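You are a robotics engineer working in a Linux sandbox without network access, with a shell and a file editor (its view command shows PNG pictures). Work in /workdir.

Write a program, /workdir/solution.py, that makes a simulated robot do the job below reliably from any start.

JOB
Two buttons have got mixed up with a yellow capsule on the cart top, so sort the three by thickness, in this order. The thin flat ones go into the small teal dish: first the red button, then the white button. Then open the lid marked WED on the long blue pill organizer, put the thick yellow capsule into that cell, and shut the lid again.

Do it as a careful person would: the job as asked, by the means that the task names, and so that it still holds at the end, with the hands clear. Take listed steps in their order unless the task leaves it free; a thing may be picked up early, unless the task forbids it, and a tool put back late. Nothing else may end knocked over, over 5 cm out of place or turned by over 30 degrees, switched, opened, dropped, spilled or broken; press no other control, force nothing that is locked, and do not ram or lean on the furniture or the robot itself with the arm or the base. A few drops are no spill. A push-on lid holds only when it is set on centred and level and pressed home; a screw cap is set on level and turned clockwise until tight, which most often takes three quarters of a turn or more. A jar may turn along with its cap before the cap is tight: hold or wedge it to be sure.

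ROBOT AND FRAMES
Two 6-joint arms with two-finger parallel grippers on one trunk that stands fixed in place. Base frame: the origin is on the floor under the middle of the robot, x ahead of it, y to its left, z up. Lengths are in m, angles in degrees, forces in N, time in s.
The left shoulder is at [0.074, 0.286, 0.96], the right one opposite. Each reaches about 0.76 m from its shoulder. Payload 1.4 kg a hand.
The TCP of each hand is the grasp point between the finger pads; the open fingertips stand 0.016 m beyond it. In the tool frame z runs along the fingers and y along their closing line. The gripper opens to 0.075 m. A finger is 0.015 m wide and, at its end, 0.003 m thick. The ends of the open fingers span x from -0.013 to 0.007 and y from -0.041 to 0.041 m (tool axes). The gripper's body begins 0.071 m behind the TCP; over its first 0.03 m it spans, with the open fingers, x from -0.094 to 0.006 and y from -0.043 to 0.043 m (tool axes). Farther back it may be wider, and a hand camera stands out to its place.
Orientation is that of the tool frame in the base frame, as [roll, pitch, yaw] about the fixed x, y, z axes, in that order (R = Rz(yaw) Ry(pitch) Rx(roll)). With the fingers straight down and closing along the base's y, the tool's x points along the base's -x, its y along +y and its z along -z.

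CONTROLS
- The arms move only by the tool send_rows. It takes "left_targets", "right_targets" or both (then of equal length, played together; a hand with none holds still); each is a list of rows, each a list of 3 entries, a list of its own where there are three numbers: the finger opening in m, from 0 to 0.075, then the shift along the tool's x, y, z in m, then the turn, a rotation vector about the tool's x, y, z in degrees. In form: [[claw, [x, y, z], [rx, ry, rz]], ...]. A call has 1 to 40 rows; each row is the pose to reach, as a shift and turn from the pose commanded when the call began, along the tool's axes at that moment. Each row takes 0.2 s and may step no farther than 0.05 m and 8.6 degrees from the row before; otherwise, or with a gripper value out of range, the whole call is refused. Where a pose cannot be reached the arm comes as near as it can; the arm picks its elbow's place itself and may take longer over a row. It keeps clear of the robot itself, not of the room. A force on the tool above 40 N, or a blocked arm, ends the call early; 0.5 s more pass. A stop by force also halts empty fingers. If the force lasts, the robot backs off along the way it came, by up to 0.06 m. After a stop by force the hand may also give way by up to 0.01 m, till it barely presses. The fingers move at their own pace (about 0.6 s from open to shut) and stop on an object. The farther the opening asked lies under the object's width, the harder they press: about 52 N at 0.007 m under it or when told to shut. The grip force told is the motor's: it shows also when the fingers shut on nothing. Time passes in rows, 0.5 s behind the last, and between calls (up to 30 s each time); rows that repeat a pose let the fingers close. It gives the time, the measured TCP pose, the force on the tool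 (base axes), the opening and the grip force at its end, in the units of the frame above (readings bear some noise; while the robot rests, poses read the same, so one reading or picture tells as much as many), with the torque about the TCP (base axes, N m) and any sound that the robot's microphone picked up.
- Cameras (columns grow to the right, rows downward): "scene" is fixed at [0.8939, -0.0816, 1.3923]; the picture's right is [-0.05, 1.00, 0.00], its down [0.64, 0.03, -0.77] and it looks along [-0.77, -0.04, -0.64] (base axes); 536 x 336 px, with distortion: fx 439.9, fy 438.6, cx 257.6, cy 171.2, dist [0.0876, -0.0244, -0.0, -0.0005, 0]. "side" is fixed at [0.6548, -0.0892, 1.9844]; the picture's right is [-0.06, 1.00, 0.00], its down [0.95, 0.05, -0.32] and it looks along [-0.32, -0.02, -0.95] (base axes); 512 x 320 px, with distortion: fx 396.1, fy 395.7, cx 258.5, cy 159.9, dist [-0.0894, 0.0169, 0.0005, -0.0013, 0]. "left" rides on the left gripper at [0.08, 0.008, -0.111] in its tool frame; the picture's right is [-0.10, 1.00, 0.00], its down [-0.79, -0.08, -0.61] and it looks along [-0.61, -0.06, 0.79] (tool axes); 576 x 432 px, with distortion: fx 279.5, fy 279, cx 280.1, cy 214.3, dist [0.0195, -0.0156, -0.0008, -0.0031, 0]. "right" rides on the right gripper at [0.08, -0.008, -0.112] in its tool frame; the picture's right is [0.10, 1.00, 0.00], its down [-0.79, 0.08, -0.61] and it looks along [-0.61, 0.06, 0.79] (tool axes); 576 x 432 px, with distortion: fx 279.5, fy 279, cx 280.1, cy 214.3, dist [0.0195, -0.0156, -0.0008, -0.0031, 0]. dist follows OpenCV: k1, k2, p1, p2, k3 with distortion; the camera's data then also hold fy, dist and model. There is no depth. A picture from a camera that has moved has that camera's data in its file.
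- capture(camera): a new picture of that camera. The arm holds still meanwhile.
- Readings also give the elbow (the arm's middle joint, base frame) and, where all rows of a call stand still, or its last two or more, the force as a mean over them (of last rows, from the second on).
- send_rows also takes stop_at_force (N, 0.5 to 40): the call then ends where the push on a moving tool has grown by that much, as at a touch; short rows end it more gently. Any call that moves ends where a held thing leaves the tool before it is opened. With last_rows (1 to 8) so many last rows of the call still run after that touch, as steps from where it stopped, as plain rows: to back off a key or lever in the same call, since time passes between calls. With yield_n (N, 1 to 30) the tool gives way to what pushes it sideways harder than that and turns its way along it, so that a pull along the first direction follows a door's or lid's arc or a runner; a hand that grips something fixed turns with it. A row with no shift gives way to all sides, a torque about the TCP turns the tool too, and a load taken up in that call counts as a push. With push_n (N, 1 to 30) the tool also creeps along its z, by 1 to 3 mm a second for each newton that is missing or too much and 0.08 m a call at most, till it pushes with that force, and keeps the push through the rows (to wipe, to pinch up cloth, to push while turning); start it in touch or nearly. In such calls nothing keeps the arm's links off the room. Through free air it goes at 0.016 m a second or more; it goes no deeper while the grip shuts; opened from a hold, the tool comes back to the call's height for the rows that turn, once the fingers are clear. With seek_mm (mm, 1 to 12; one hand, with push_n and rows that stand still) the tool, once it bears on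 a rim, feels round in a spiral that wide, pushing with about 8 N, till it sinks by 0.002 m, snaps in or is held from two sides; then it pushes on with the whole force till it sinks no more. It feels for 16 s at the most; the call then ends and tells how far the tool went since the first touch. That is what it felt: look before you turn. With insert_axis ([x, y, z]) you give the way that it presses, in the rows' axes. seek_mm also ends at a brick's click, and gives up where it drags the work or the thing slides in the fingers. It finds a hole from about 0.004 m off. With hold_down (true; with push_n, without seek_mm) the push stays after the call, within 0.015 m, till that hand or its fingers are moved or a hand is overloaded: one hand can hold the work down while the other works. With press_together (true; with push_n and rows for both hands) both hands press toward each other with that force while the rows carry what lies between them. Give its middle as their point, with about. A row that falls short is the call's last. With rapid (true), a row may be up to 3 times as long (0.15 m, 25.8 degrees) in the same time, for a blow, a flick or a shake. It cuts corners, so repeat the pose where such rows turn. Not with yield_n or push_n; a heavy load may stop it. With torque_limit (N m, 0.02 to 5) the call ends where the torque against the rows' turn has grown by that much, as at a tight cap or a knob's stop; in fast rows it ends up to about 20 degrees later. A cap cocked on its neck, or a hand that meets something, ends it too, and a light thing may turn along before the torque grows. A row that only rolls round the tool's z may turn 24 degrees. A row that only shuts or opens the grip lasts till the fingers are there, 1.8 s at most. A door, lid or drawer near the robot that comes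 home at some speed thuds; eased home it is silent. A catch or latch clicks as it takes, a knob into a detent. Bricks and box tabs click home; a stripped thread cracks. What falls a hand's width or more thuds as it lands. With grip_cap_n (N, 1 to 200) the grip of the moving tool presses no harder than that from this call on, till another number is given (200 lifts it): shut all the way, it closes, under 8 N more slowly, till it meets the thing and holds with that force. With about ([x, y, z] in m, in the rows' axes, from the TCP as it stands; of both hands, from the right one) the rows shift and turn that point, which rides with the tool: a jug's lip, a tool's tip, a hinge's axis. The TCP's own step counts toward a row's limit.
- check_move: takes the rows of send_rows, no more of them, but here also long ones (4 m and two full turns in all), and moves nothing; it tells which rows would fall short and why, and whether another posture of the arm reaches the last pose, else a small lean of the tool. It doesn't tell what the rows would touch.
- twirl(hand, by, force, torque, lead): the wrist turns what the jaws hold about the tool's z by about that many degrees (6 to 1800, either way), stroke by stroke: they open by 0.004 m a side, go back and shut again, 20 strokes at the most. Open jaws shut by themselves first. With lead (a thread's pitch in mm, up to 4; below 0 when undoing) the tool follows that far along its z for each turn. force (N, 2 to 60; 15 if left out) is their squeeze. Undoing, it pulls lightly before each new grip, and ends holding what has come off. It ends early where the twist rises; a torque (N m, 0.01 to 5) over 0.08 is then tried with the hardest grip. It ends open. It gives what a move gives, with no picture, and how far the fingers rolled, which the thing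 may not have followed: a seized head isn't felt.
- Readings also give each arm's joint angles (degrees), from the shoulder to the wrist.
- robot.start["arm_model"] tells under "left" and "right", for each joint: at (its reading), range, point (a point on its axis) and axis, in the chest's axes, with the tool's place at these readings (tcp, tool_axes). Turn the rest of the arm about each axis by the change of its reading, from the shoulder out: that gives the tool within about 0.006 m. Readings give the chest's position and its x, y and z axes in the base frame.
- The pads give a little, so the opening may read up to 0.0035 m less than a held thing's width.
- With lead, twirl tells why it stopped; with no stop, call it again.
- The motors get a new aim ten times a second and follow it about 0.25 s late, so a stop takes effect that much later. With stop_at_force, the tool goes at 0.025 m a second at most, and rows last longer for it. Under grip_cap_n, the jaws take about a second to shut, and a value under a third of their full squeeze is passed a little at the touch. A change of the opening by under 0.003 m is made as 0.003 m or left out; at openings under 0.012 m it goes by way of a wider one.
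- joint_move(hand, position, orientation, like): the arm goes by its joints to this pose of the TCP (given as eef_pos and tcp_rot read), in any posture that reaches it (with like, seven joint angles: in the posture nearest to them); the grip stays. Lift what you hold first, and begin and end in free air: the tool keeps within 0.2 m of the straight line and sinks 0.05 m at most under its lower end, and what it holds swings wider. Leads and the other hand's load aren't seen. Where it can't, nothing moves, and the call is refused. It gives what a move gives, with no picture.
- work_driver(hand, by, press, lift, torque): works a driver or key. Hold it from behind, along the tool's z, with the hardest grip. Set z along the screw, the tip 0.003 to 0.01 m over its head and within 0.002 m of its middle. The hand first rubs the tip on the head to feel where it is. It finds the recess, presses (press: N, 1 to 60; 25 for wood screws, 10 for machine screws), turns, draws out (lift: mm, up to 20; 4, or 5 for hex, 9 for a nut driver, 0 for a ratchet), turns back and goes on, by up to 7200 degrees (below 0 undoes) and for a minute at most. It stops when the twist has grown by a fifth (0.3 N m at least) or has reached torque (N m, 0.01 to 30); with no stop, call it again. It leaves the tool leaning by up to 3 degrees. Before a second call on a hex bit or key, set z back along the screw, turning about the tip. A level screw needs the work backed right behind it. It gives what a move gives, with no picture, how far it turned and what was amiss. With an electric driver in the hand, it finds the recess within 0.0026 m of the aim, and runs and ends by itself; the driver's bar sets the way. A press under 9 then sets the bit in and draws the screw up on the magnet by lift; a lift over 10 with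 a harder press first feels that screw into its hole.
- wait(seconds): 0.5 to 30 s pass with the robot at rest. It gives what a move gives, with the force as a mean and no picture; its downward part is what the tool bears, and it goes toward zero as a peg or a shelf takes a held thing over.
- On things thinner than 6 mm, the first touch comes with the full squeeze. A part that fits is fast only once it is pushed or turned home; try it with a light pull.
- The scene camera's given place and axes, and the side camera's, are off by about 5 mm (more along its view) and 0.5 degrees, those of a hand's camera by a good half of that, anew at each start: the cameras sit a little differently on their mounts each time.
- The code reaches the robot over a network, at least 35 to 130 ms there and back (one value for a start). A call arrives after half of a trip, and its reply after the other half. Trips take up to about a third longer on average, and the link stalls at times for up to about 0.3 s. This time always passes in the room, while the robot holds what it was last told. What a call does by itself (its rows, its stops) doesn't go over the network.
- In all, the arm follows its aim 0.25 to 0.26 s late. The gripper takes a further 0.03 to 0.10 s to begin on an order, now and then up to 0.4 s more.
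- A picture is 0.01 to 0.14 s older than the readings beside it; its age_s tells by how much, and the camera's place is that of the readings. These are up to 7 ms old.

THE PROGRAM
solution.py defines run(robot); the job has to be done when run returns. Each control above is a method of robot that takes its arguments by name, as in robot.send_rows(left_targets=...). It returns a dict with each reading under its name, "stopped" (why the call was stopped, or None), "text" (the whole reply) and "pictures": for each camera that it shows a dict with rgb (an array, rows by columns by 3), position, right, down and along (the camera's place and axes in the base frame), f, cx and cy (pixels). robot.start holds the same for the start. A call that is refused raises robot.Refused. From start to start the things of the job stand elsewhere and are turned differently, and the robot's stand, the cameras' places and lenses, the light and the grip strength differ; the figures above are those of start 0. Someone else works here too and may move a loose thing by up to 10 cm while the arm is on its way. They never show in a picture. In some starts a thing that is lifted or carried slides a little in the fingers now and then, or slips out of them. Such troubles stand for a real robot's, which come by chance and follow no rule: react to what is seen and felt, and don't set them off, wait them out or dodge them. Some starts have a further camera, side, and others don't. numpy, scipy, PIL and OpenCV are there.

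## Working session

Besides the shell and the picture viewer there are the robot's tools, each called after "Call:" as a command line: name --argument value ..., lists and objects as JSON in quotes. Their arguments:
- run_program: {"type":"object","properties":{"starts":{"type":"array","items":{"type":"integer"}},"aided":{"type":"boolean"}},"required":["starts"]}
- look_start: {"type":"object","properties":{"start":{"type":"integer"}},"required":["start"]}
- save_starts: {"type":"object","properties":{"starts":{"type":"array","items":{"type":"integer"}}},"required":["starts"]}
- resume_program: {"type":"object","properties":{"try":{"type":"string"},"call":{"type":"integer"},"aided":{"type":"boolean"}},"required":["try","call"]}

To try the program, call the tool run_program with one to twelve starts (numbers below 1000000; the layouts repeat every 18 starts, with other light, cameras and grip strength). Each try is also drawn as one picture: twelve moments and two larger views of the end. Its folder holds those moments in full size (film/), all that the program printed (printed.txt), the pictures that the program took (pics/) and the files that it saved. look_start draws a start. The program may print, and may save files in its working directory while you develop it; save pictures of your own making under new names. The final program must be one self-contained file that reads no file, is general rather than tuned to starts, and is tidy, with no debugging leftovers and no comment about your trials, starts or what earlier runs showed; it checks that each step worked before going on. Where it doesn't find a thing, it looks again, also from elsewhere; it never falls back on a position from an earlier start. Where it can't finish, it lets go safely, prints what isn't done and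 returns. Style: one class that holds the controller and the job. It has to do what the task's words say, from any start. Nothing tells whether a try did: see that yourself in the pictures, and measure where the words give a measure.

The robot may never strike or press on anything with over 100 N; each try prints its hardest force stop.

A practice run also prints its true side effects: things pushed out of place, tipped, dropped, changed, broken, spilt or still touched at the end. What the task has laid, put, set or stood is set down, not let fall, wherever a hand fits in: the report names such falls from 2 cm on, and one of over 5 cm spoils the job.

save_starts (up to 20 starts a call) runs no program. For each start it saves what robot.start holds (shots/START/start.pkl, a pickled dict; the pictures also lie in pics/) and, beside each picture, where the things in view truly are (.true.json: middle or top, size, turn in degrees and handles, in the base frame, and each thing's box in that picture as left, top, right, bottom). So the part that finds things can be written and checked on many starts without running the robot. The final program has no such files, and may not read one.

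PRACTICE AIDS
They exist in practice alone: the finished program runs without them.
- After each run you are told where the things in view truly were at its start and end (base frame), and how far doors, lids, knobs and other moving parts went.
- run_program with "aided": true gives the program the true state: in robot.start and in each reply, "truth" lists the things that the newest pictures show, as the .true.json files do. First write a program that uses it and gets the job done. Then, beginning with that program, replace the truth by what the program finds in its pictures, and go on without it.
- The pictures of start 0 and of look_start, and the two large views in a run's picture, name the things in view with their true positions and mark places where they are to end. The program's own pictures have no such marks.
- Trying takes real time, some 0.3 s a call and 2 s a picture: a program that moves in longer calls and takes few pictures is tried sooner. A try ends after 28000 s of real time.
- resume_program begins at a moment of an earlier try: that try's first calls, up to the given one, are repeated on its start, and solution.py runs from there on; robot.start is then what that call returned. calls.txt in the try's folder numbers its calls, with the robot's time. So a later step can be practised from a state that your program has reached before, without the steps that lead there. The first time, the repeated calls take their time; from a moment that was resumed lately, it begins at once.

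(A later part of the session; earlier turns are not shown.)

```bash
cd /workdir && ls && wc -l src/*.py && cat build.sh
```

```text
build.sh
cal0.pkl
cmp.py
crops.py
crops2.py
draw.py
ed.py
exp
fit.py
m.py
mkres.py
mkshots.py
mont.py
pics
rp.py
runs
sc.py
sc2.py
sc3.py
shots
solution.py
src
src_ctx4
src_ctx5
src_ctx6
src_ctx7
start0
summ.sh
t.py
t2.py
t3.py
t4.py
t5.py
t6.py
t7.py
t8.py
t9.py
tools_sum.py
tr.py
tv.py
view
  265 src/a_head.py
   35 src/a_init.py
  346 src/b_vision.py
  155 src/c_motion.py
  124 src/d_plan.py
  124 src/dev.py
  408 src/e_job.py
 1457 total
#!/bin/sh
# build.sh [tail files]: concatenates the parts into solution.py
cd /workdir; cat src/a_head.py src/a_init.py src/b_vision.py src/c_motion.py $(ls src/d_*.py src/e_*.py 2>/dev/null) "$@" > solution.py; python3 -c "import ast;ast.parse(open('solution.py').read())"
```

```bash
cd /workdir && cat src/a_head.py src/a_init.py src/e_job.py | head -c 29000
```

```text
"""Put two buttons into a dish and a capsule into the WED cell of a pill organizer.

The arms' readings are off by millimetres and degrees, so every picture is used twice: the
outlines of the known shapes tell where the things are, and also where the camera truly is.
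Lengths are in metres and angles in degrees.
"""
from contextlib import suppress
from functools import lru_cache
from itertools import product
from types import SimpleNamespace

import cv2
import numpy as np
from scipy import ndimage
from scipy.optimize import least_squares
from scipy.spatial.transform import Rotation

HANDS = ("left", "right")
SIDE, OTHER = {"left": 1, "right": -1}, {"left": "right", "right": "left"}
RED, WHITE, CAPSULE, DISH, ORGANIZER = "red button", "white button", "capsule", "dish", "organizer"
SMALL = (RED, WHITE, CAPSULE)
DAYS = ("SUN", "MON", "TUE", "WED", "THU", "FRI", "SAT")
UP = np.array([0.0, 0.0, 1.0])

# The organizer's frame: origin under its middle, x toward the hinges, y along the row of cells.
BODY = np.array([0.025, 0.126, 0.024])
CELL_PITCH, CELL_FLOOR = 0.0357, 0.004
LID_LENGTH, LID_WIDTH, LID_TOP = 0.0613, 0.034, 0.0256
HINGE_X, HINGE_Z = 0.0255, 0.025
BUTTON_RADIUS, BUTTON_HEIGHT = 0.0126, 0.003
CAPSULE_RADII = np.array([0.012, 0.005, 0.005])
DISH_RADIUS, DISH_FOOT, DISH_HEIGHT, DISH_FLOOR = 0.0502, 0.034, 0.0202, 0.006

# A finger's sections: place along the tool's z, its two edges in x, and its thickness.
FINGER = ((0.016, -0.0057, 0.0052, 0.0026), (-0.006, -0.028, 0.0037, 0.0079),
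          (-0.024, -0.045, 0.005, 0.013), (-0.054, -0.075, 0.006, 0.023), (-0.071, -0.094, 0.006, 0.023))
FINGER_END = FINGER[0][0]
TIP = np.array([0.0, 0.0, FINGER_END])
HEEL = TIP + [FINGER[0][2], 0.0, 0.0]
OPEN, CARRY = 0.075, 0.04
JOINT_LAG = np.array([0.1, 0.55, 0.4, 0.2, 0.2, 0.2])
ELBOW, LEAST_BEND, MOST_LEAD = 2, 30.0, 8.3
JOINT_STIFFNESS = np.array([1.4, 1.4, 1.4, 0.35, 0.2, 0.2])


def turn(axis, degrees):
    return Rotation.from_euler(axis, degrees, degrees=True).as_matrix()


def from_vector(degrees):
    return cv2.Rodrigues(np.radians(np.asarray(degrees, float)))[0]


def to_vector(matrix):
    return Rotation.from_matrix(matrix).as_rotvec(degrees=True)


def hand_axes(yaw, lean, roll=0.0):
    """Tool axes with the fingers leant from straight down toward a heading, then rolled."""
    return turn("z", yaw) @ turn("y", 180 - lean) @ turn("z", roll)


def between(start, end, step, swing, least=1):
    """Poses after one pose up to another, in steps of at most this length and this turn."""
    shift, spin = end[0] - start[0], to_vector(end[1] @ start[1].T)
    count = max(int(max(np.linalg.norm(shift) / step, np.linalg.norm(spin) / swing)) + 1, least)
    return [(start[0] + shift * k / count, from_vector(spin * k / count) @ start[1]) for k in range(1, count + 1)]


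def box(xs, ys, zs):
    return np.array(list(product(xs, ys, zs)), float)


def ring(radius, height, count=32):
    angle = np.arange(count) * 2 * np.pi / count
    return np.c_[radius * np.cos(angle), radius * np.sin(angle), np.full(count, height)]


def ellipsoid(radii):
    slices = [ring(np.sin(a), np.cos(a), 20) for a in np.linspace(0.05, np.pi - 0.05, 15)]
    return np.concatenate(slices)[:, ::-1] * radii


SOLIDS = {
    RED: np.r_[ring(BUTTON_RADIUS, 0), ring(BUTTON_RADIUS, BUTTON_HEIGHT)],
    WHITE: np.r_[ring(BUTTON_RADIUS, 0), ring(BUTTON_RADIUS, BUTTON_HEIGHT)],
    CAPSULE: ellipsoid(CAPSULE_RADII) + CAPSULE_RADII[2] * UP,
    DISH: np.r_[ring(DISH_FOOT, 0, 48), ring(DISH_RADIUS, DISH_HEIGHT, 48)],
}
LINES = [np.ones((1, 27), np.uint8), np.ones((27, 1), np.uint8), np.eye(21, dtype=np.uint8),
         np.eye(21, dtype=np.uint8)[::-1].copy()]


def organizer_solids(cell_y, lid_angle):
    """The body, the shut lids on either side of a cell, and that cell's lid."""
    front, end = HINGE_X - LID_LENGTH, 3 * CELL_PITCH + LID_WIDTH / 2
    lid = box((-LID_LENGTH, 0), (cell_y - LID_WIDTH / 2, cell_y + LID_WIDTH / 2),
              (BODY[2] - HINGE_Z, LID_TOP - HINGE_Z))
    solids = [box((-BODY[0], BODY[0]), (-BODY[1], BODY[1]), (0, BODY[2])),
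              lid @ turn("y", lid_angle).T + [HINGE_X, 0, HINGE_Z]]
    for side in (-1, 1):
        solids.append(box((front, HINGE_X), (cell_y + side * LID_WIDTH / 2, side * end),
                          (BODY[2], LID_TOP)))
    return solids


def lid_point(radius, angle):
    """A point of the cell's lid, this far from the hinge."""
    return [HINGE_X, 0, HINGE_Z] + turn("y", angle) @ [-radius, 0, 0]


def finger_solids(gap, sections):
    return [np.concatenate([box((far, near), (side * gap / 2, side * (gap / 2 + thick)), (z,))
                            for z, far, near, thick in sections]) for side in (-1, 1)]


@lru_cache
def hand_points(gap):
    """Points that outline the gripper, its camera and the wrist, in the tool's frame."""
    sections = np.array(FINGER)[::-1]
    points = []
    for z in np.arange(FINGER_END, sections[0, 0], -0.005):
        far, near, thick = (np.interp(z, sections[:, 0], sections[:, k]) for k in (1, 2, 3))
        points.append(box(np.linspace(far, near, 4), np.outer((-1, 1), (gap / 2, gap / 2 + thick)).ravel(), (z,)))
    points.append(box(np.linspace(-0.094, 0.02, 7), np.linspace(-0.048, 0.048, 7), (-0.071, -0.088, -0.105)))
    points.append(box((0.055, 0.08, 0.105), np.linspace(-0.028, 0.028, 4), np.linspace(-0.098, -0.145, 4)))
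    points += [ring(radius, z, 12) for radius, z in ((0.04, -0.13), (0.04, -0.16), (0.06, -0.2))]
    return np.concatenate(points)


def tip_pose(point, axes, tip=TIP):
    """The pose that brings a point of the tool, by default between the fingertips, to a place."""
    return point - axes @ tip, axes


def shifted(pose, shift):
    return pose[0] + shift, pose[1]


def box_distance(points, low, high):
    beyond = np.maximum(low - points, points - high)
    return np.linalg.norm(np.maximum(beyond, 0), axis=1) + np.minimum(beyond.max(1), 0)


def silhouette(solid, position, axes):
    local = (solid - position) @ axes
    flat = local[:, :2] / np.maximum(local[:, 2:], 0.01)
    return flat[cv2.convexHull(flat.astype(np.float32), returnPoints=False).ravel()]


def outline_error(rays, solids, position, axes):
    """Signed distance of image points, at unit focal length, from the solids' joint outline."""
    error = np.full(len(rays), np.inf)
    for solid in solids:
        hull = silhouette(solid, position, axes)
        edge = np.roll(hull, -1, 0) - hull
        normal = np.c_[edge[:, 1], -edge[:, 0]] / np.linalg.norm(edge, axis=1)[:, None]
        error = np.minimum(error, (rays @ normal.T - (normal * hull).sum(1)).max(1))
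    return error


def soften(error, scale):
    """Residuals whose squares add up to a Cauchy loss."""
    return np.sign(error) * scale * np.sqrt(np.log1p((error / scale) ** 2))


def trace(mask, score, backdrop, reach=2.5):
    """Subpixel points on the rim of a mask, where a trusted backdrop lies outside of it."""
    contours = cv2.findContours(mask.astype(np.uint8), cv2.RETR_EXTERNAL, cv2.CHAIN_APPROX_NONE)[0]
    if not contours:
        return np.zeros((0, 2))
    rim = np.concatenate(contours).reshape(-1, 2)
    smooth = cv2.GaussianBlur(mask.astype(np.float32), (0, 0), 1.5)
    normal = -np.c_[cv2.Sobel(smooth, -1, 1, 0)[rim[:, 1], rim[:, 0]],
                    cv2.Sobel(smooth, -1, 0, 1)[rim[:, 1], rim[:, 0]]]
    normal /= np.linalg.norm(normal, axis=1)[:, None] + 1e-9
    steps = np.linspace(-reach, reach + 1, 15)
    across = rim[:, None] + normal[:, None] * steps[:, None]
    value = ndimage.map_coordinates(score, [across[..., 1], across[..., 0]], order=1, mode="nearest")
    inside, outside = value[:, :2].mean(1), value[:, -2:].mean(1)
    share = np.clip((value - outside[:, None]) / (inside - outside + 1e-9)[:, None], 0, 1)
    offset = steps[0] + ((share[:, 1:] + share[:, :-1]) / 2 * np.diff(steps)).sum(1)
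    beyond = rim + normal * (reach + 1.5)
    trusted = ndimage.map_coordinates(backdrop.astype(np.uint8), beyond.T[::-1], order=0) > 0
    return (rim + normal * offset[:, None])[trusted & (inside > outside) & normal.any(1)]


def to_rays(view, pixels):
    if len(pixels) == 0:
        return np.zeros((0, 2))
    pixels = np.array(pixels, float).reshape(-1, 1, 2)
    return cv2.undistortPoints(pixels, view.matrix, view.dist).reshape(-1, 2)


def evidence(view, rim, mask):
    """Rays through the rim of a thing, and a few through its inside."""
    inside = np.argwhere(ndimage.binary_erosion(mask))[:, ::-1]
    return to_rays(view, rim), to_rays(view, inside[::len(inside) // 40 + 1])


def misfit(view, seen, solids, position, axes):
    """Pixels by which a rim lies off the solids' outline, and by which an inside lies beyond it."""
    error = outline_error(np.concatenate(seen), solids, position, axes) * view.focal
    return error[:len(seen[0])], np.maximum(error[len(seen[0]):], 0)


def to_pixels(view, points):
    """Where points of the room show in a view; far outside it if they can't be seen."""
    local = (np.asarray(points, float) - view.position) @ view.axes
    x, y = np.moveaxis(local[..., :2] / np.maximum(local[..., 2:], 1e-3), -1, 0)
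    k1, k2, p1, p2, k3 = view.dist
    r2 = x * x + y * y
    gain = 1 + r2 * (k1 + r2 * (k2 + r2 * k3))
    bent = np.stack([x * gain + 2 * p1 * x * y + p2 * (r2 + 2 * x * x),
                     y * gain + 2 * p2 * x * y + p1 * (r2 + 2 * y * y)], -1)
    pixels = bent * np.diag(view.matrix)[:2] + view.matrix[:2, 2]
    return np.where((r2 < 2.5)[..., None], pixels, -1e4)


def on_level(view, rays, height):
    """Where rays meet a level plane; very far off if they pass above it."""
    way = np.c_[rays, np.ones(len(rays))] @ view.axes.T
    return view.position + way * ((height - view.position[2]) / np.minimum(way[:, 2:], -1e-4))


def sample(view, image, points):
    """An image's values at a two-dimensional array of points of the room."""
    pixels = to_pixels(view, points).astype(np.float32)
    return cv2.remap(image.astype(np.float32), pixels[..., 0], pixels[..., 1], cv2.INTER_LINEAR)


def grid(xs, ys, height):
    return np.stack(np.broadcast_arrays(xs[:, None], ys[None, :], height), -1)


def lettering(word):
    """A word in bold capitals, as large as a lid's label at two pixels a millimetre."""
    canvas = cv2.putText(np.zeros((80, 200), np.uint8), word, (10, 60), cv2.FONT_HERSHEY_SIMPLEX, 2, 255, 8)
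    left, upper, width, height = cv2.boundingRect(canvas)
    letters = cv2.resize(canvas[upper:upper + height, left:left + width], (54, 20), interpolation=cv2.INTER_AREA)
    return cv2.GaussianBlur(np.pad(letters, 2).astype(np.float32), (0, 0), 1)


def colours(rgb):
    """Masks of the colours that matter, and for each thing a score that is high on it."""
    red, green, blue = np.moveaxis(rgb, -1, 0)
    r, g, b = np.moveaxis(cv2.GaussianBlur(rgb, (0, 0), 0.8), -1, 0)
    total = r + g + b + 15
    masks = {
        "wood": ((r - b) / total > 0.05) & (r > 20) & (g > 0.5 * r) & (g < 1.05 * r) & (g > b),
        "bluish": (b - g) / total > -0.012,
        ORGANIZER: ((b - r) / total > 0.08) & ((b - g) / total > 0.06),
        DISH: ((g - r) / total > 0.07) & ((b - g) / total < 0.05) & (b > 0.65 * g),
        RED: ((r - g) / total > 0.24) & ((g - b) / total < 0.1),
    }
    near_wood = masks["wood"] & (cv2.blur(masks[ORGANIZER].astype(np.float32), (121, 121)) > 0.001)
    warmth = np.median(((r + g) / 2 / (b + 1))[near_wood]) if near_wood.any() else 2.0
    scores = {
        ORGANIZER: blue - red,
        DISH: green + blue - 2 * red,
        RED: red - 2 * green + blue,
        WHITE: rgb.min(2) - 0.8 / warmth * rgb.max(2),
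        CAPSULE: (red + green) / 2 - 0.75 * warmth * blue,
    }
    return masks, scores

class PillSorter:
    """The controller and the job."""

    def __init__(self, robot):
        self.robot = robot
        self.reading = dict(robot.start)
        self.arms = {hand: self.make_arm(hand) for hand in HANDS}
        self.error = {camera: np.zeros(6) for camera in robot.start["pictures"]}
        self.aligned = set()
        self.top = self.reading["chest position"][2] - 0.15
        self.things = {}
        self.cell_y, self.lid_angle = 0.0, 0.0
        self.free_to = -np.inf
        self.hand, self.stopped = None, ""
        self.clicked = self.next_lid_lifted = False
        self.tried = []

    def make_arm(self, hand):
        model, picture = self.reading["arm_model"][hand], self.reading["pictures"][hand]
        joints = [k for k, axis in enumerate(model["axis"]) if any(axis)]
        chest, chest_axes = np.array(self.reading["chest position"]), np.array(self.reading["chest axes"])
        position, tool = self.read_pose(hand)
        place = tool.T @ (picture["position"] - position)
        axes = tool.T @ np.array([picture["right"], picture["down"], picture["along"]]).T
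        return SimpleNamespace(
            joints=joints, angles=np.array(model["at"])[joints], limits=np.array(model["range"])[joints],
            points=np.array(model["point"])[joints] @ chest_axes + chest,
            axes=np.array(model["axis"])[joints] @ chest_axes, tcp=position, tool=tool,
            camera_given=place, camera_place=place, camera_axes=Rotation.from_matrix(axes).as_matrix(),
            calibrated=False, parked=False, gap=min(self.reading[hand + "_finger_gap"], OPEN), aim=(position, tool),
            lead=np.array([-JOINT_LAG, JOINT_LAG]), rising=np.zeros(len(joints), int))

    def read_pose(self, hand):
        return np.array(self.reading[hand + "_eef_pos"]), turn("xyz", self.reading[hand + "_tcp_rot"])

    # ---- Looking about ----

    def park(self, hand):
        if not self.arms[hand].parked:
            side = SIDE[hand]
            self.travel(hand, tip_pose(np.array([0.26, side * 0.28, self.top + 0.15]), hand_axes(-side * 15, 14)), 0.12)
            self.arms[hand].parked = True

    def use(self, hand):
        """Let one hand work, with the other out of its way and its own camera calibrated."""
        self.park(OTHER[hand])
        self.hand, self.arms[hand].parked = hand, False
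        for ahead in (0.01, 0.03, -0.09):
            if not self.arms[hand].calibrated and ORGANIZER in self.things:
                if hand not in self.aligned:
                    self.look_down(self.on_organizer([-0.05, 0, 0]))
                self.grip(hand, OPEN)
                self.look_down(self.on_organizer([ahead, -0.06 * (hand == "right"), 0]), 0.07, 25)

    def look_down(self, spot, height=0.12, lean=10):
        """Look at the cart top from over a spot, as nearly as the working hand may go there."""
        hand = self.hand
        y = min(spot[1], 0.11 if hand == "right" else max(self.free_to - 0.12, 0.0))
        point = np.array([max(spot[0] - 0.02, 0.33), max(y, -0.11) if hand == "left" else y, self.top + height])
        view = self.choose(hand, [
            SimpleNamespace(gap=self.arms[hand].gap, pose=tip_pose(point, hand_axes(heading, lean + more)),
                            cost=0.3 * more + 0.1 * abs(heading))
            for heading, more in product((0, -20 * SIDE[hand]), range(0, 41, 5))], spare=5)
        if view:
            self.travel(hand, view.pose, 0.07)
        return self.look(hand)

    def search(self, name):
        """Look for a thing where it last was, then all over the cart top."""
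        middle = self.things.get(ORGANIZER, [0.47, 0.0])[:2]
        spots = [self.things[name]] if name in self.things else []
        spots += [np.add(middle, step) for step in
                  ((-0.06, -0.1), (-0.06, 0.07), (0.05, -0.12), (-0.09, -0.22), (0.06, 0.04), (-0.12, -0.02))]
        if not any(name in self.look_down(spot).found for spot in spots):
            raise RuntimeError(f"the {name} is nowhere to be seen")

    def survey(self):
        pictures = self.robot.start["pictures"]
        for _ in range(2):
            self.measure_top(self.make_view("scene", pictures["scene"]))
        self.measure(self.make_view("scene", pictures["scene"]), ())
        self.use("right")
        for name in (ORGANIZER, DISH):
            if name not in self.things:
                self.search(name)

    # ---- Picking and placing ----

    def holds(self, name):
        low, high = (0.005, 0.013) if name == CAPSULE else (0.015, 0.029)
        return low < self.reading[self.hand + "_finger_gap"] < high and self.feels_load(self.hand)

    def squeeze(self, name):
        """Close the fingers on a small thing. The first touch would crush the capsule,
        so the fingers are sent only a little under its width."""
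        if name != CAPSULE:
            self.grip(self.hand, 0.0, 25.0)
            return
        for gap in 2 * CAPSULE_RADII[1] - np.array([0.0015, 0.0021, 0.0027]):
            self.grip(self.hand, gap + 0.006)
            self.grip(self.hand, gap, 7.0, rows=8)
            if self.reading[self.hand + "_grasp_force"] > 2:
                return

    def touch_down(self, pose):
        """Lower the fingertips till they bear lightly on what lies under this pose."""
        depth, height = 0.003, np.inf
        for _ in range(3):
            if not self.glide(self.hand, [shifted(pose, -depth * UP)], 0.03, touching=True):
                return
            before, height = height, self.pose(self.hand)[0][2] - pose[0][2] - 0.005 * abs(pose[1][2, 0])
            if height < 0.001:
                return
            if before - height < 0.0005:
                break
            depth += height
        self.relax(self.hand)

    def pick_up(self, name, plan_goal):
        """One attempt to take a small thing, if possible with a hand that also reaches its goal.
        Gives the grasp if the thing is held."""
        self.search(name)
        grasps = [grasp for hand in HANDS if (grasp := self.plan_grasp(hand, name))]
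        if not grasps:
            raise RuntimeError(f"the {name} can't be reached")
        planned = self.things[name].copy()
        grasp = max(grasps, key=lambda g: g.merit + 3 * (g.hand == self.hand) + 15 * bool(plan_goal(g))
                    - 150 * max(-SIDE[g.hand] * planned[1] - 0.12, 0))
        hand = grasp.hand
        self.tried.append(grasp)
        self.use(hand)

        def over(height):
            place = self.things[name]
            return tip_pose(np.r_[place[:2], self.floor_under(name, place) + height], grasp.pose[1])

        self.grip(hand, grasp.gap)
        self.travel(hand, over(0.045))
        for height in (0.02, 0.01):
            found = self.look(hand, SMALL if height > 0.01 else [name]).found
            turned = abs((self.things[name][2] - planned[2] + 90) % 180 - 90) * (name == CAPSULE)
            if name not in found or self.moved(name, planned) > 0.012 or turned > 20:
                return None
            self.settle(hand, over(height), 0.003 if height > 0.01 else 0.001)
        self.touch_down(over(0.0))
        self.squeeze(name)
        if self.holds(name):
            self.glide(hand, [tip_pose(self.tip(hand) * [1, 1, 0] + (self.top + CARRY) * UP, grasp.pose[1])], 0.05)
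        if self.holds(name):
            del self.things[name]
            self.tried.clear()
            return grasp
        self.release(grasp.gap)
        return None

    def release(self, gap):
        self.grip(self.hand, gap)
        self.glide(self.hand, [shifted(self.pose(self.hand), 0.04 * UP)], 0.05)

    def carry(self, name, *poses):
        """Take the held thing low over the cart top through these poses. Tells whether it is still held."""
        for pose in poses:
            if self.holds(name):
                self.travel(self.hand, pose, CARRY)
        return self.holds(name)

    def set_down(self, name, goal):
        self.settle(self.hand, shifted(goal.pose, 0.012 * UP), 0.002)
        self.touch_down(goal.pose)
        self.things[name] = np.r_[self.tip(self.hand)[:2], goal.heading]
        self.release(goal.gap)

    def set_aside(self, name, grasp):
        goal = self.plan_aside(grasp)
        if not goal:
            raise RuntimeError(f"there is no room for the {name}")
        if self.carry(name, shifted(goal.pose, CARRY * UP)):
            self.set_down(name, goal)

    def move(self, name, plan_goal, put, arrived):
        """Take a small thing to its goal till it is seen there. A hand that doesn't reach
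        the goal leaves the thing for the other hand."""
        for _ in range(8):
            grasp = self.pick_up(name, plan_goal)
            if grasp:
                (put if plan_goal(grasp) else self.set_aside)(name, grasp)
                if arrived(name):
                    return
        raise RuntimeError(f"the {name} couldn't be moved")

    # ---- The buttons ----

    def put_in_dish(self, name, grasp):
        """Set the held button down in the dish, going round the organizer's end."""
        x, y, _ = self.in_organizer(self.tip(self.hand))
        if y > -BODY[1]:
            self.carry(name, tip_pose(self.on_organizer([x, -BODY[1] - 0.025, CARRY]), grasp.pose[1]))
        for _ in range(5):
            goal, planned = self.plan_dish(grasp), self.things[DISH].copy()
            if not goal:
                return self.set_aside(name, grasp)
            if not self.carry(name, shifted(goal.pose, (CARRY - DISH_FLOOR) * UP)):
                return
            if DISH not in self.look(self.hand, [other for other in (RED, WHITE) if other != name]).found:
                self.look("scene", ())
                continue
            shift = (self.things[DISH] - planned) * [1, 1, 0]
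            if np.linalg.norm(shift) < 0.012:
                goal.pose = shifted(goal.pose, shift)
                return self.set_down(name, goal)
        self.set_aside(name, grasp)

    def seen_in_dish(self, name):
        self.search(name)
        return self.in_dish(self.things[name])

    def sort_button(self, name):
        self.move(name, self.plan_dish, self.put_in_dish, self.seen_in_dish)

    # ---- The lid ----

    def at_cell(self, point, plan, tip=TIP):
        """The planned way to hold the tool, with its tip at a point reckoned from the cell."""
        return tip_pose(self.on_organizer(np.add(point, [0, self.cell_y, 0])),
                        turn("z", self.things[ORGANIZER][2]) @ plan.axes, tip)

    def look_at_lid(self):
        """Look at the organizer from above, for the WED lid's place and angle."""
        for ahead in (0.0, -0.04, 0.03):
            view = self.look_down(self.on_organizer([ahead, self.cell_y, 0]))
            if ORGANIZER in view.found and view.anchored and self.read_labels(view):
                return self.measure_lid(view)
            self.look("scene", ())
        raise RuntimeError("the WED lid is nowhere to be seen")

    def hold_organizer(self):
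        """Bear on a shut lid with the right hand, for the organizer is light and loose."""
        point = [-0.012, -0.078, LID_TOP]
        plan = self.plan_at_cell("right", point, 0.0, [
            (heading, lean, 0, 0.1 * abs(heading - 75) + 0.3 * abs(lean - 34))
            for heading, lean in product(range(55, 96, 5), (26, 30, 34, 38))], spare=12)
        if not plan:
            raise RuntimeError("the organizer can't be held")
        self.arms["right"].parked = False
        self.grip("right", 0.0, 20.0)
        planned = self.things[ORGANIZER]
        self.travel("right", self.at_cell(point + 0.035 * UP, plan), 0.07)
        if not self.organizer_stays(planned):
            return False
        self.settle("right", self.at_cell(point + 0.012 * UP, plan), 0.002)
        self.glide("right", [self.at_cell(point + 0.003 * UP, plan)], 0.02, touching=True)
        return (self.bear("right", -8 * UP) and self.bear("right", -16 * UP)
                and self.send("right", [self.arms["right"].aim] * 3, push_n=12.0, hold_down=True)
                and self.organizer_stays(planned))

    def organizer_stays(self, place):
        found = self.look("left", ()).found
        return ORGANIZER in found and np.all(np.abs(self.things[ORGANIZER] - place) < [0.01, 0.01, 5])

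    def undo_catch(self, plan, offset):
        """With the jaws slanting, one finger gets under the lid's lip and the other onto the next
        lid, which is thus kept shut. Squeezing step by step lifts the lip till the catch gives."""
        y = offset - 0.02
        self.grip("left", plan.gap)
        self.settle("left", self.at_cell([-0.058, y, 0.037], plan), 0.003)
        self.settle("left", self.at_cell([-0.049, y, 0.027], plan), 0.001)
        self.glide("left", [self.at_cell([-0.0265, y, 0.027], plan)], 0.02, touching=True)
        self.grip("left", 0.02)
        self.glide("left", [self.at_cell([-0.0275, y, 0.016], plan)], 0.02, touching=True)
        self.bear("left", -11 * UP)
        height, force = self.pose("left")[0][2], 0.0
        for gap in (0.0165, 0.013, 0.0095, 0.006, 0.0025):
            calm = self.grip("left", gap, 55.0, rows=4) and self.pose("left")[0][2] < height + 0.008
            before, force = force, self.reading["left_grasp_force"]
            if not calm or force < before - 2.5:
                break
        self.next_lid_lifted |= not calm
        self.grip("left", 0.02)
        self.relax("left")
        self.grip("left", plan.gap)
        self.glide("left", [self.at_cell([-0.05, y, 0.033], plan), self.at_cell([-0.065, y, 0.045], plan)], 0.04)

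    def swing_lid(self, plan):
        """Raise the lid on the lower finger. A finger that stays behind tells that the catch still holds."""
        self.grip("left", 0.04)
        self.look("left", ())
        finger = TIP + [0, self.arms["left"].gap / 2, 0]
        before, under = (self.at_cell([x, -0.005, 0.016], plan, finger) for x in (-0.049, -0.031))
        arc = [self.at_cell(lid_point(0.0545, angle) - [0, 0.004, 0], plan, finger) for angle in range(10, 107, 16)]
        self.settle("left", before, 0.002)
        self.glide("left", [under], 0.03, touching=True)
        self.glide("left", arc[:2], 0.03, touching=True)
        if arc[1][0][2] - self.pose("left")[0][2] > 0.01:
            self.glide("left", [under, before], 0.03, touching=True)
            self.glide("left", [self.at_cell([-0.065, -0.02, 0.045], plan)], 0.04)
            return False
        self.glide("left", arc[2:], 0.04, touching=True)
        self.glide("left", [self.at_cell([-0.065, 0, 0.09], plan, finger)], 0.05)
        self.lid_angle = 104.0
        return True

    def plan_catch(self):
        plan = self.plan_at_cell("left", [-0.0245, -0.024, 0.025], 0.026, [
            (heading, lean, -69, abs(heading + 3) + abs(lean - 65))
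            for heading, lean in product((-13, -8, -3, 2, 7), (59, 62, 65))], (ORGANIZER, CAPSULE))
        if not plan:
            raise RuntimeError("the lid can't be reached")
        return plan

    def lid_is_free(self, name):
        """Whether a thing is seen to lie out of the way of the hand that undoes the catch."""
        self.search(name)
        plan = self.plan_catch()
        others = [other for other in self.things if other != name]
        return min(self.clearance(self.at_cell([x, -0.024, 0.025], plan), plan.gap, others)
                   for x in (-0.046, -0.0245)) > 0.008

    def open_lid(self):
        self.use("left")
        self.look_at_lid()
        if not self.lid_is_free(CAPSULE):
            self.move(CAPSULE, self.plan_aside, self.set_aside, self.lid_is_free)
            self.use("left")
        pinched = False
        for offset in (0.0, -0.003, 0.003, -0.005, 0.005):
            plan = self.plan_catch()
            self.grip("left", plan.gap)
            self.travel("left", self.at_cell([-0.095, -0.078, 0.11], plan), 0.06)
            self.look("left")
            self.glide("left", [self.at_cell([-0.075, -0.055, 0.065], plan)])
            if self.hold_organizer() and not (pinched and self.swing_lid(plan)):
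                self.undo_catch(plan, offset)
                self.swing_lid(plan)
                pinched = True
            self.relax("right")
            self.glide("right", [shifted(self.pose("right"), 0.05 * UP)], 0.05)
            self.use("left")
            self.look_at_lid()
            if self.lid_angle > 90:
                return
            if self.lid_angle > 0:
                self.lower_lid()
                self.look_at_lid()
        raise RuntimeError("the lid doesn't open")

    def plan_push(self, point):
        plan = self.plan_at_cell(self.hand, point, 0.0,
                                 [(0, lean, 0, 0.3 * abs(lean - 18)) for lean in range(10, 51, 2)], spare=15, tip=HEEL)
        if not plan:
            raise RuntimeError("the lid can't be reached")
        return plan

    def lower_lid(self):
        """Push the lid down from behind with shut fingers."""
        hand, behind = self.hand, np.array([0.07, 0.0, 0.066])
        plan = self.plan_push(behind + 0.045 * UP)
        self.grip(hand, 0.0, 20.0)
        self.travel(hand, self.at_cell(behind + 0.045 * UP, plan, HEEL), 0.11)
        self.settle(hand, self.at_cell(behind + 0.03 * UP, plan, HEEL), 0.004)
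        way =
```

```bash
cd /workdir && sed -n '/def lower_lid/,$p' src/e_job.py; cat src/c_motion.py
```

```text
    def lower_lid(self):
        """Push the lid down from behind with shut fingers."""
        hand, behind = self.hand, np.array([0.07, 0.0, 0.066])
        plan = self.plan_push(behind + 0.045 * UP)
        self.grip(hand, 0.0, 20.0)
        self.travel(hand, self.at_cell(behind + 0.045 * UP, plan, HEEL), 0.11)
        self.settle(hand, self.at_cell(behind + 0.03 * UP, plan, HEEL), 0.004)
        way = [behind] + [lid_point(0.043, angle) + 0.003 * UP for angle in (90, 70, 50, 30, 14)]
        self.glide(hand, [self.at_cell(point, plan, HEEL) for point in way], 0.04, touching=True)
        self.lid_angle = 0.0

    def press_lid(self, y, most):
        """Press a lid home, over the organizer's base so as not to tip it, till its catch clicks.
        Gives the force that this took."""
        hand, way = self.hand, turn("z", self.things[ORGANIZER][2]) @ [0.12, 0, -1]
        plan = self.plan_push([-0.018, y, 0.048])
        self.grip(hand, 0.0, 20.0)
        self.settle(hand, self.at_cell([-0.018, y, 0.048], plan, HEEL), 0.0015)
        self.glide(hand, [self.at_cell([-0.018, y, 0.028], plan, HEEL)], 0.02, touching=True)
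        for force in (5, 9, 13, 17, 21, 26, 31, 36):
            self.bear(hand, force * way, briefly=force > 20)
            if self.clicked or force > most:
                break
        self.bear(hand, 3 * way)
        self.glide(hand, [shifted(self.pose(hand), 0.05 * UP)], 0.04)
        return force

    def shut_lid(self):
        """Shut the WED lid, and press on the next one too if the jaws may have lifted it."""
        self.clicked = False
        for _ in range(6):
            self.look_at_lid()
            if self.lid_angle > 0:
                self.lower_lid()
                continue
            force = self.press_lid(0.0, np.inf)
            if self.clicked:
                if self.next_lid_lifted:
                    self.clicked = False
                    self.press_lid(-CELL_PITCH, force)
                return
        raise RuntimeError("the lid doesn't click shut")

    # ---- The capsule ----

    def put_in_cell(self, name, grasp):
        """Bring the held capsule over the cell from the front and let it go inside."""
        hand, plan = self.hand, self.plan_cell(grasp)
        if not self.carry(name, self.at_cell([-0.065, 0, CARRY], plan)):
            return
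        for point, within in (([-0.002, 0, CARRY], 0.002), ([-0.002, 0, 0.033], 0.0008)):
            self.look(hand, ())
            self.settle(hand, self.at_cell(point, plan), within)
        if self.holds(name):
            self.glide(hand, [self.at_cell([-0.002, 0, 0.013], plan)], 0.02, touching=True)
            self.release(max(self.reading[hand + "_finger_gap"] + 0.005, 0.014))

    def seen_in_cell(self, name):
        return any(self.cell_is_filled(self.look_down(self.on_organizer([ahead, self.cell_y, 0])))
                   for ahead in (0.0, 0.04, -0.03))

    def fill_cell(self):
        self.move(CAPSULE, self.plan_cell, self.put_in_cell, self.seen_in_cell)

    # ---- The job ----

    def let_go(self):
        """Set down what the working hand still holds, and take both hands away."""
        hand = self.hand
        if hand and (self.holds(RED) or self.holds(CAPSULE)):
            self.touch_down(tip_pose(np.r_[self.tip(hand)[:2], self.top], self.pose(hand)[1]))
            self.release(self.reading[hand + "_finger_gap"] + 0.01)
        for hand in HANDS:
            self.park(hand)

    def work(self):
        steps = [("find the things", self.survey),
                 ("put the red button into the dish", lambda: self.sort_button(RED)),
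                 ("put the white button into the dish", lambda: self.sort_button(WHITE)),
                 ("open the WED lid", self.open_lid),
                 ("put the capsule into the WED cell", self.fill_cell),
                 ("shut the WED lid", self.shut_lid)]
        try:
            while steps:
                steps[0][1]()
                del steps[0]
        except (RuntimeError, self.robot.Refused) as trouble:
            print(f"Stopped, as {trouble}. Not done: {', '.join(words for words, _ in steps)}.")
        with suppress(self.robot.Refused):
            self.let_go()

    # ---- Moving ----

    def forward(self, hand, angles):
        """The tool's pose as it would be read at these joint angles, and its Jacobian."""
        arm = self.arms[hand]
        spin, shift, points, axes = np.eye(3), np.zeros(3), [], []
        for point, axis, change in zip(arm.points, arm.axes, angles - arm.angles):
            points.append(spin @ point + shift)
            axes.append(spin @ axis)
            step = from_vector(axis * change)
            shift, spin = shift + spin @ (point - step @ point), spin @ step
        position = spin @ arm.tcp + shift
        return position, spin @ arm.tool, np.c_[np.cross(axes, position - np.array(points)), axes].T

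    def inverse(self, hand, pose, angles):
        """Joint angles within the limits that come nearest to a pose, its position first."""
        low, high = (self.arms[hand].limits + [1.5, -1.5]).T
        weight = np.repeat([1.0, 0.1], 3)
        for _ in range(40):
            position, tool, jacobian = self.forward(hand, angles)
            miss = weight * np.r_[pose[0] - position, cv2.Rodrigues(pose[1] @ tool.T)[0].ravel()]
            jacobian = weight[:, None] * jacobian
            for _ in range(2):
                step = np.degrees(np.linalg.solve(jacobian.T @ jacobian + 1e-5 * np.eye(6), jacobian.T @ miss))
                jacobian = jacobian * ~((angles <= low) & (step < 0) | (angles >= high) & (step > 0))
            angles = np.clip(angles + step / max(1.0, np.abs(step).max() / 15), low, high)
            if np.abs(step).max() < 0.005:
                break
        return angles

    def joint_angles(self, hand):
        angles = np.array(self.reading[hand + "_joint angles"])[self.arms[hand].joints]
        return self.inverse(hand, self.read_pose(hand), angles)

    def pose(self, hand):
        """Where the tool truly is, as far as the pictures have told."""
        position, tool = self.read_pose(hand)
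        return position + self.error[hand][:3] / 1000, from_vector(self.error[hand][3:]) @ tool

    def as_read(self, hand, pose):
        return pose[0] - self.error[hand][:3] / 1000, from_vector(-self.error[hand][3:]) @ pose[1]

    def note(self, reply):
        self.reading.update(reply)
        self.clicked |= "click" in str(reply.get("heard"))
        return reply

    def send(self, hand, aims, **options):
        """Command a hand through these poses. Tells whether it went all the way."""
        arm = self.arms[hand]
        for first in range(0, len(aims), 40):
            batch, (position, tool) = aims[first:first + 40], arm.aim
            rows = [[arm.gap, (tool.T @ (p - position)).tolist(), to_vector(tool.T @ r).tolist()] for p, r in batch]
            reply = self.note(self.robot.send_rows(**{hand + "_targets": rows}, **options))
            self.stopped = reply["stopped"] or ""
            if self.stopped or "out of reach" in reply["text"]:
                self.note(self.robot.wait(seconds=0.5))
                self.relax(hand)
                if self.stopped:
                    self.arms[OTHER[hand]].aim = self.read_pose(OTHER[hand])
                return False
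            arm.aim = batch[-1]
        return True

    def relax(self, hand):
        """Command a hand to be where it is. It then presses no more, and its command is known."""
        self.arms[hand].aim = self.read_pose(hand)
        with suppress(self.robot.Refused):
            self.note(self.robot.joint_move(
                hand=hand, position=self.reading[hand + "_eef_pos"], orientation=self.reading[hand + "_tcp_rot"],
                like=self.reading[hand + "_joint angles"]))

    def feels_load(self, hand):
        return self.reading[hand + "_grasp_force"] > 1.3

    def glide(self, hand, poses, speed=0.1, touching=False):
        """Move along straight lines through true poses. Each joint is led by as much as it
        trails in its direction, which is learnt anew from every move through free air.
        A thing that only stirred in the fingers is carried on."""
        arm = self.arms[hand]
        here, way = self.read_pose(hand), [self.joint_angles(hand)]
        for goal in (self.as_read(hand, pose) for pose in poses):
            for pose in between(here, goal, 0.2 * speed, 6.0):
                angles = self.inverse(hand, pose, way[-1])
                way += list(np.linspace(way[-1], angles, int(np.abs(angles - way[-1])[:4].max() / 4) + 2)[1:])
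            here = goal
        aims = [arm.aim]
        for before, angles in zip(way, way[1:]):
            arm.rising = np.where(np.abs(angles - before) > 0.1, angles > before, arm.rising)
            led = np.clip(angles + np.choose(arm.rising, arm.lead), *(arm.limits + [0.5, -0.5]).T)
            aims += between(aims[-1], self.forward(hand, led)[:2], 0.045, 8.0)
        last = aims.pop()
        aims += [between(aims[-1], last, 1.0, 360.0, 4)[2]] + [last] * 4
        for _ in range(4):
            if self.send(hand, aims[1:]):
                break
            if touching or "held thing" not in self.stopped or not self.feels_load(hand):
                return False
            nearest = np.argmin([np.linalg.norm(aim[0] - arm.aim[0]) for aim in aims[:-1]])
            aims = [arm.aim] + between(arm.aim, aims[nearest], 0.02, 6.0) + aims[nearest + 1:]
        else:
            return False
        if not touching:
            lead = np.clip(led - self.joint_angles(hand), -2.5, 2.5)
            arm.lead[arm.rising, np.arange(6)] = lead
            arm.lead[1 - arm.rising, np.arange(6)] = np.where(
                arm.rising, np.minimum(arm.lead[0], lead), np.maximum(arm.lead[1], lead))
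        return True

    def settle(self, hand, pose, within=0.0008, speed=0.05):
        """Bring the tool onto a true pose in free air."""
        for _ in range(4):
            if not self.glide(hand, [pose], speed):
                return False
            if np.linalg.norm(self.pose(hand)[0] - pose[0]) < within:
                return True
        return np.linalg.norm(self.pose(hand)[0] - pose[0]) < within + 0.003

    def grip(self, hand, gap, force=200.0, rows=3):
        arm = self.arms[hand]
        arm.gap = gap
        return self.send(hand, [arm.aim] * rows, grip_cap_n=force)

    def look(self, camera, names=SMALL):
        view = self.make_view(camera, self.robot.capture(camera=camera)["pictures"][camera])
        if camera in HANDS and not self.arms[camera].calibrated:
            self.calibrate_camera(view)
            view.position, view.axes = self.camera_pose(view, view.error)
        return self.measure(view, names)

    def tip(self, hand, tip=TIP):
        position, tool = self.pose(hand)
        return position + tool @ tip

    def on_organizer(self, point):
        """Points of the organizer's frame in the room."""
        x, y, yaw = self.things[ORGANIZER]
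        return point @ turn("z", yaw).T + [x, y, self.top]

    def in_organizer(self, point):
        return (point - self.on_organizer(np.zeros(3))) @ turn("z", self.things[ORGANIZER][2])

    def bear(self, hand, force, briefly=False):
        """Press on what the tool touches, by leading each soft joint as this force needs.
        A long lead is taken back within the call, or the arm would count as blocked."""
        arm = self.arms[hand]
        angles = self.joint_angles(hand)
        torque = self.forward(hand, angles)[2][:3].T @ force
        lead = np.choose(torque > 0, arm.lead) * np.tanh(np.abs(torque) / 0.2) + torque / JOINT_STIFFNESS
        if not briefly:
            lead /= max(np.abs(lead).max() / MOST_LEAD, 1.0)
        pose = self.forward(hand, np.clip(angles + lead, *(arm.limits + [0.5, -0.5]).T))[:2]
        aims = between(arm.aim, pose, 0.004, 2.0) + [pose]
        return self.send(hand, aims + briefly * ([pose] + between(pose, arm.aim, 0.01, 4.0)))
```

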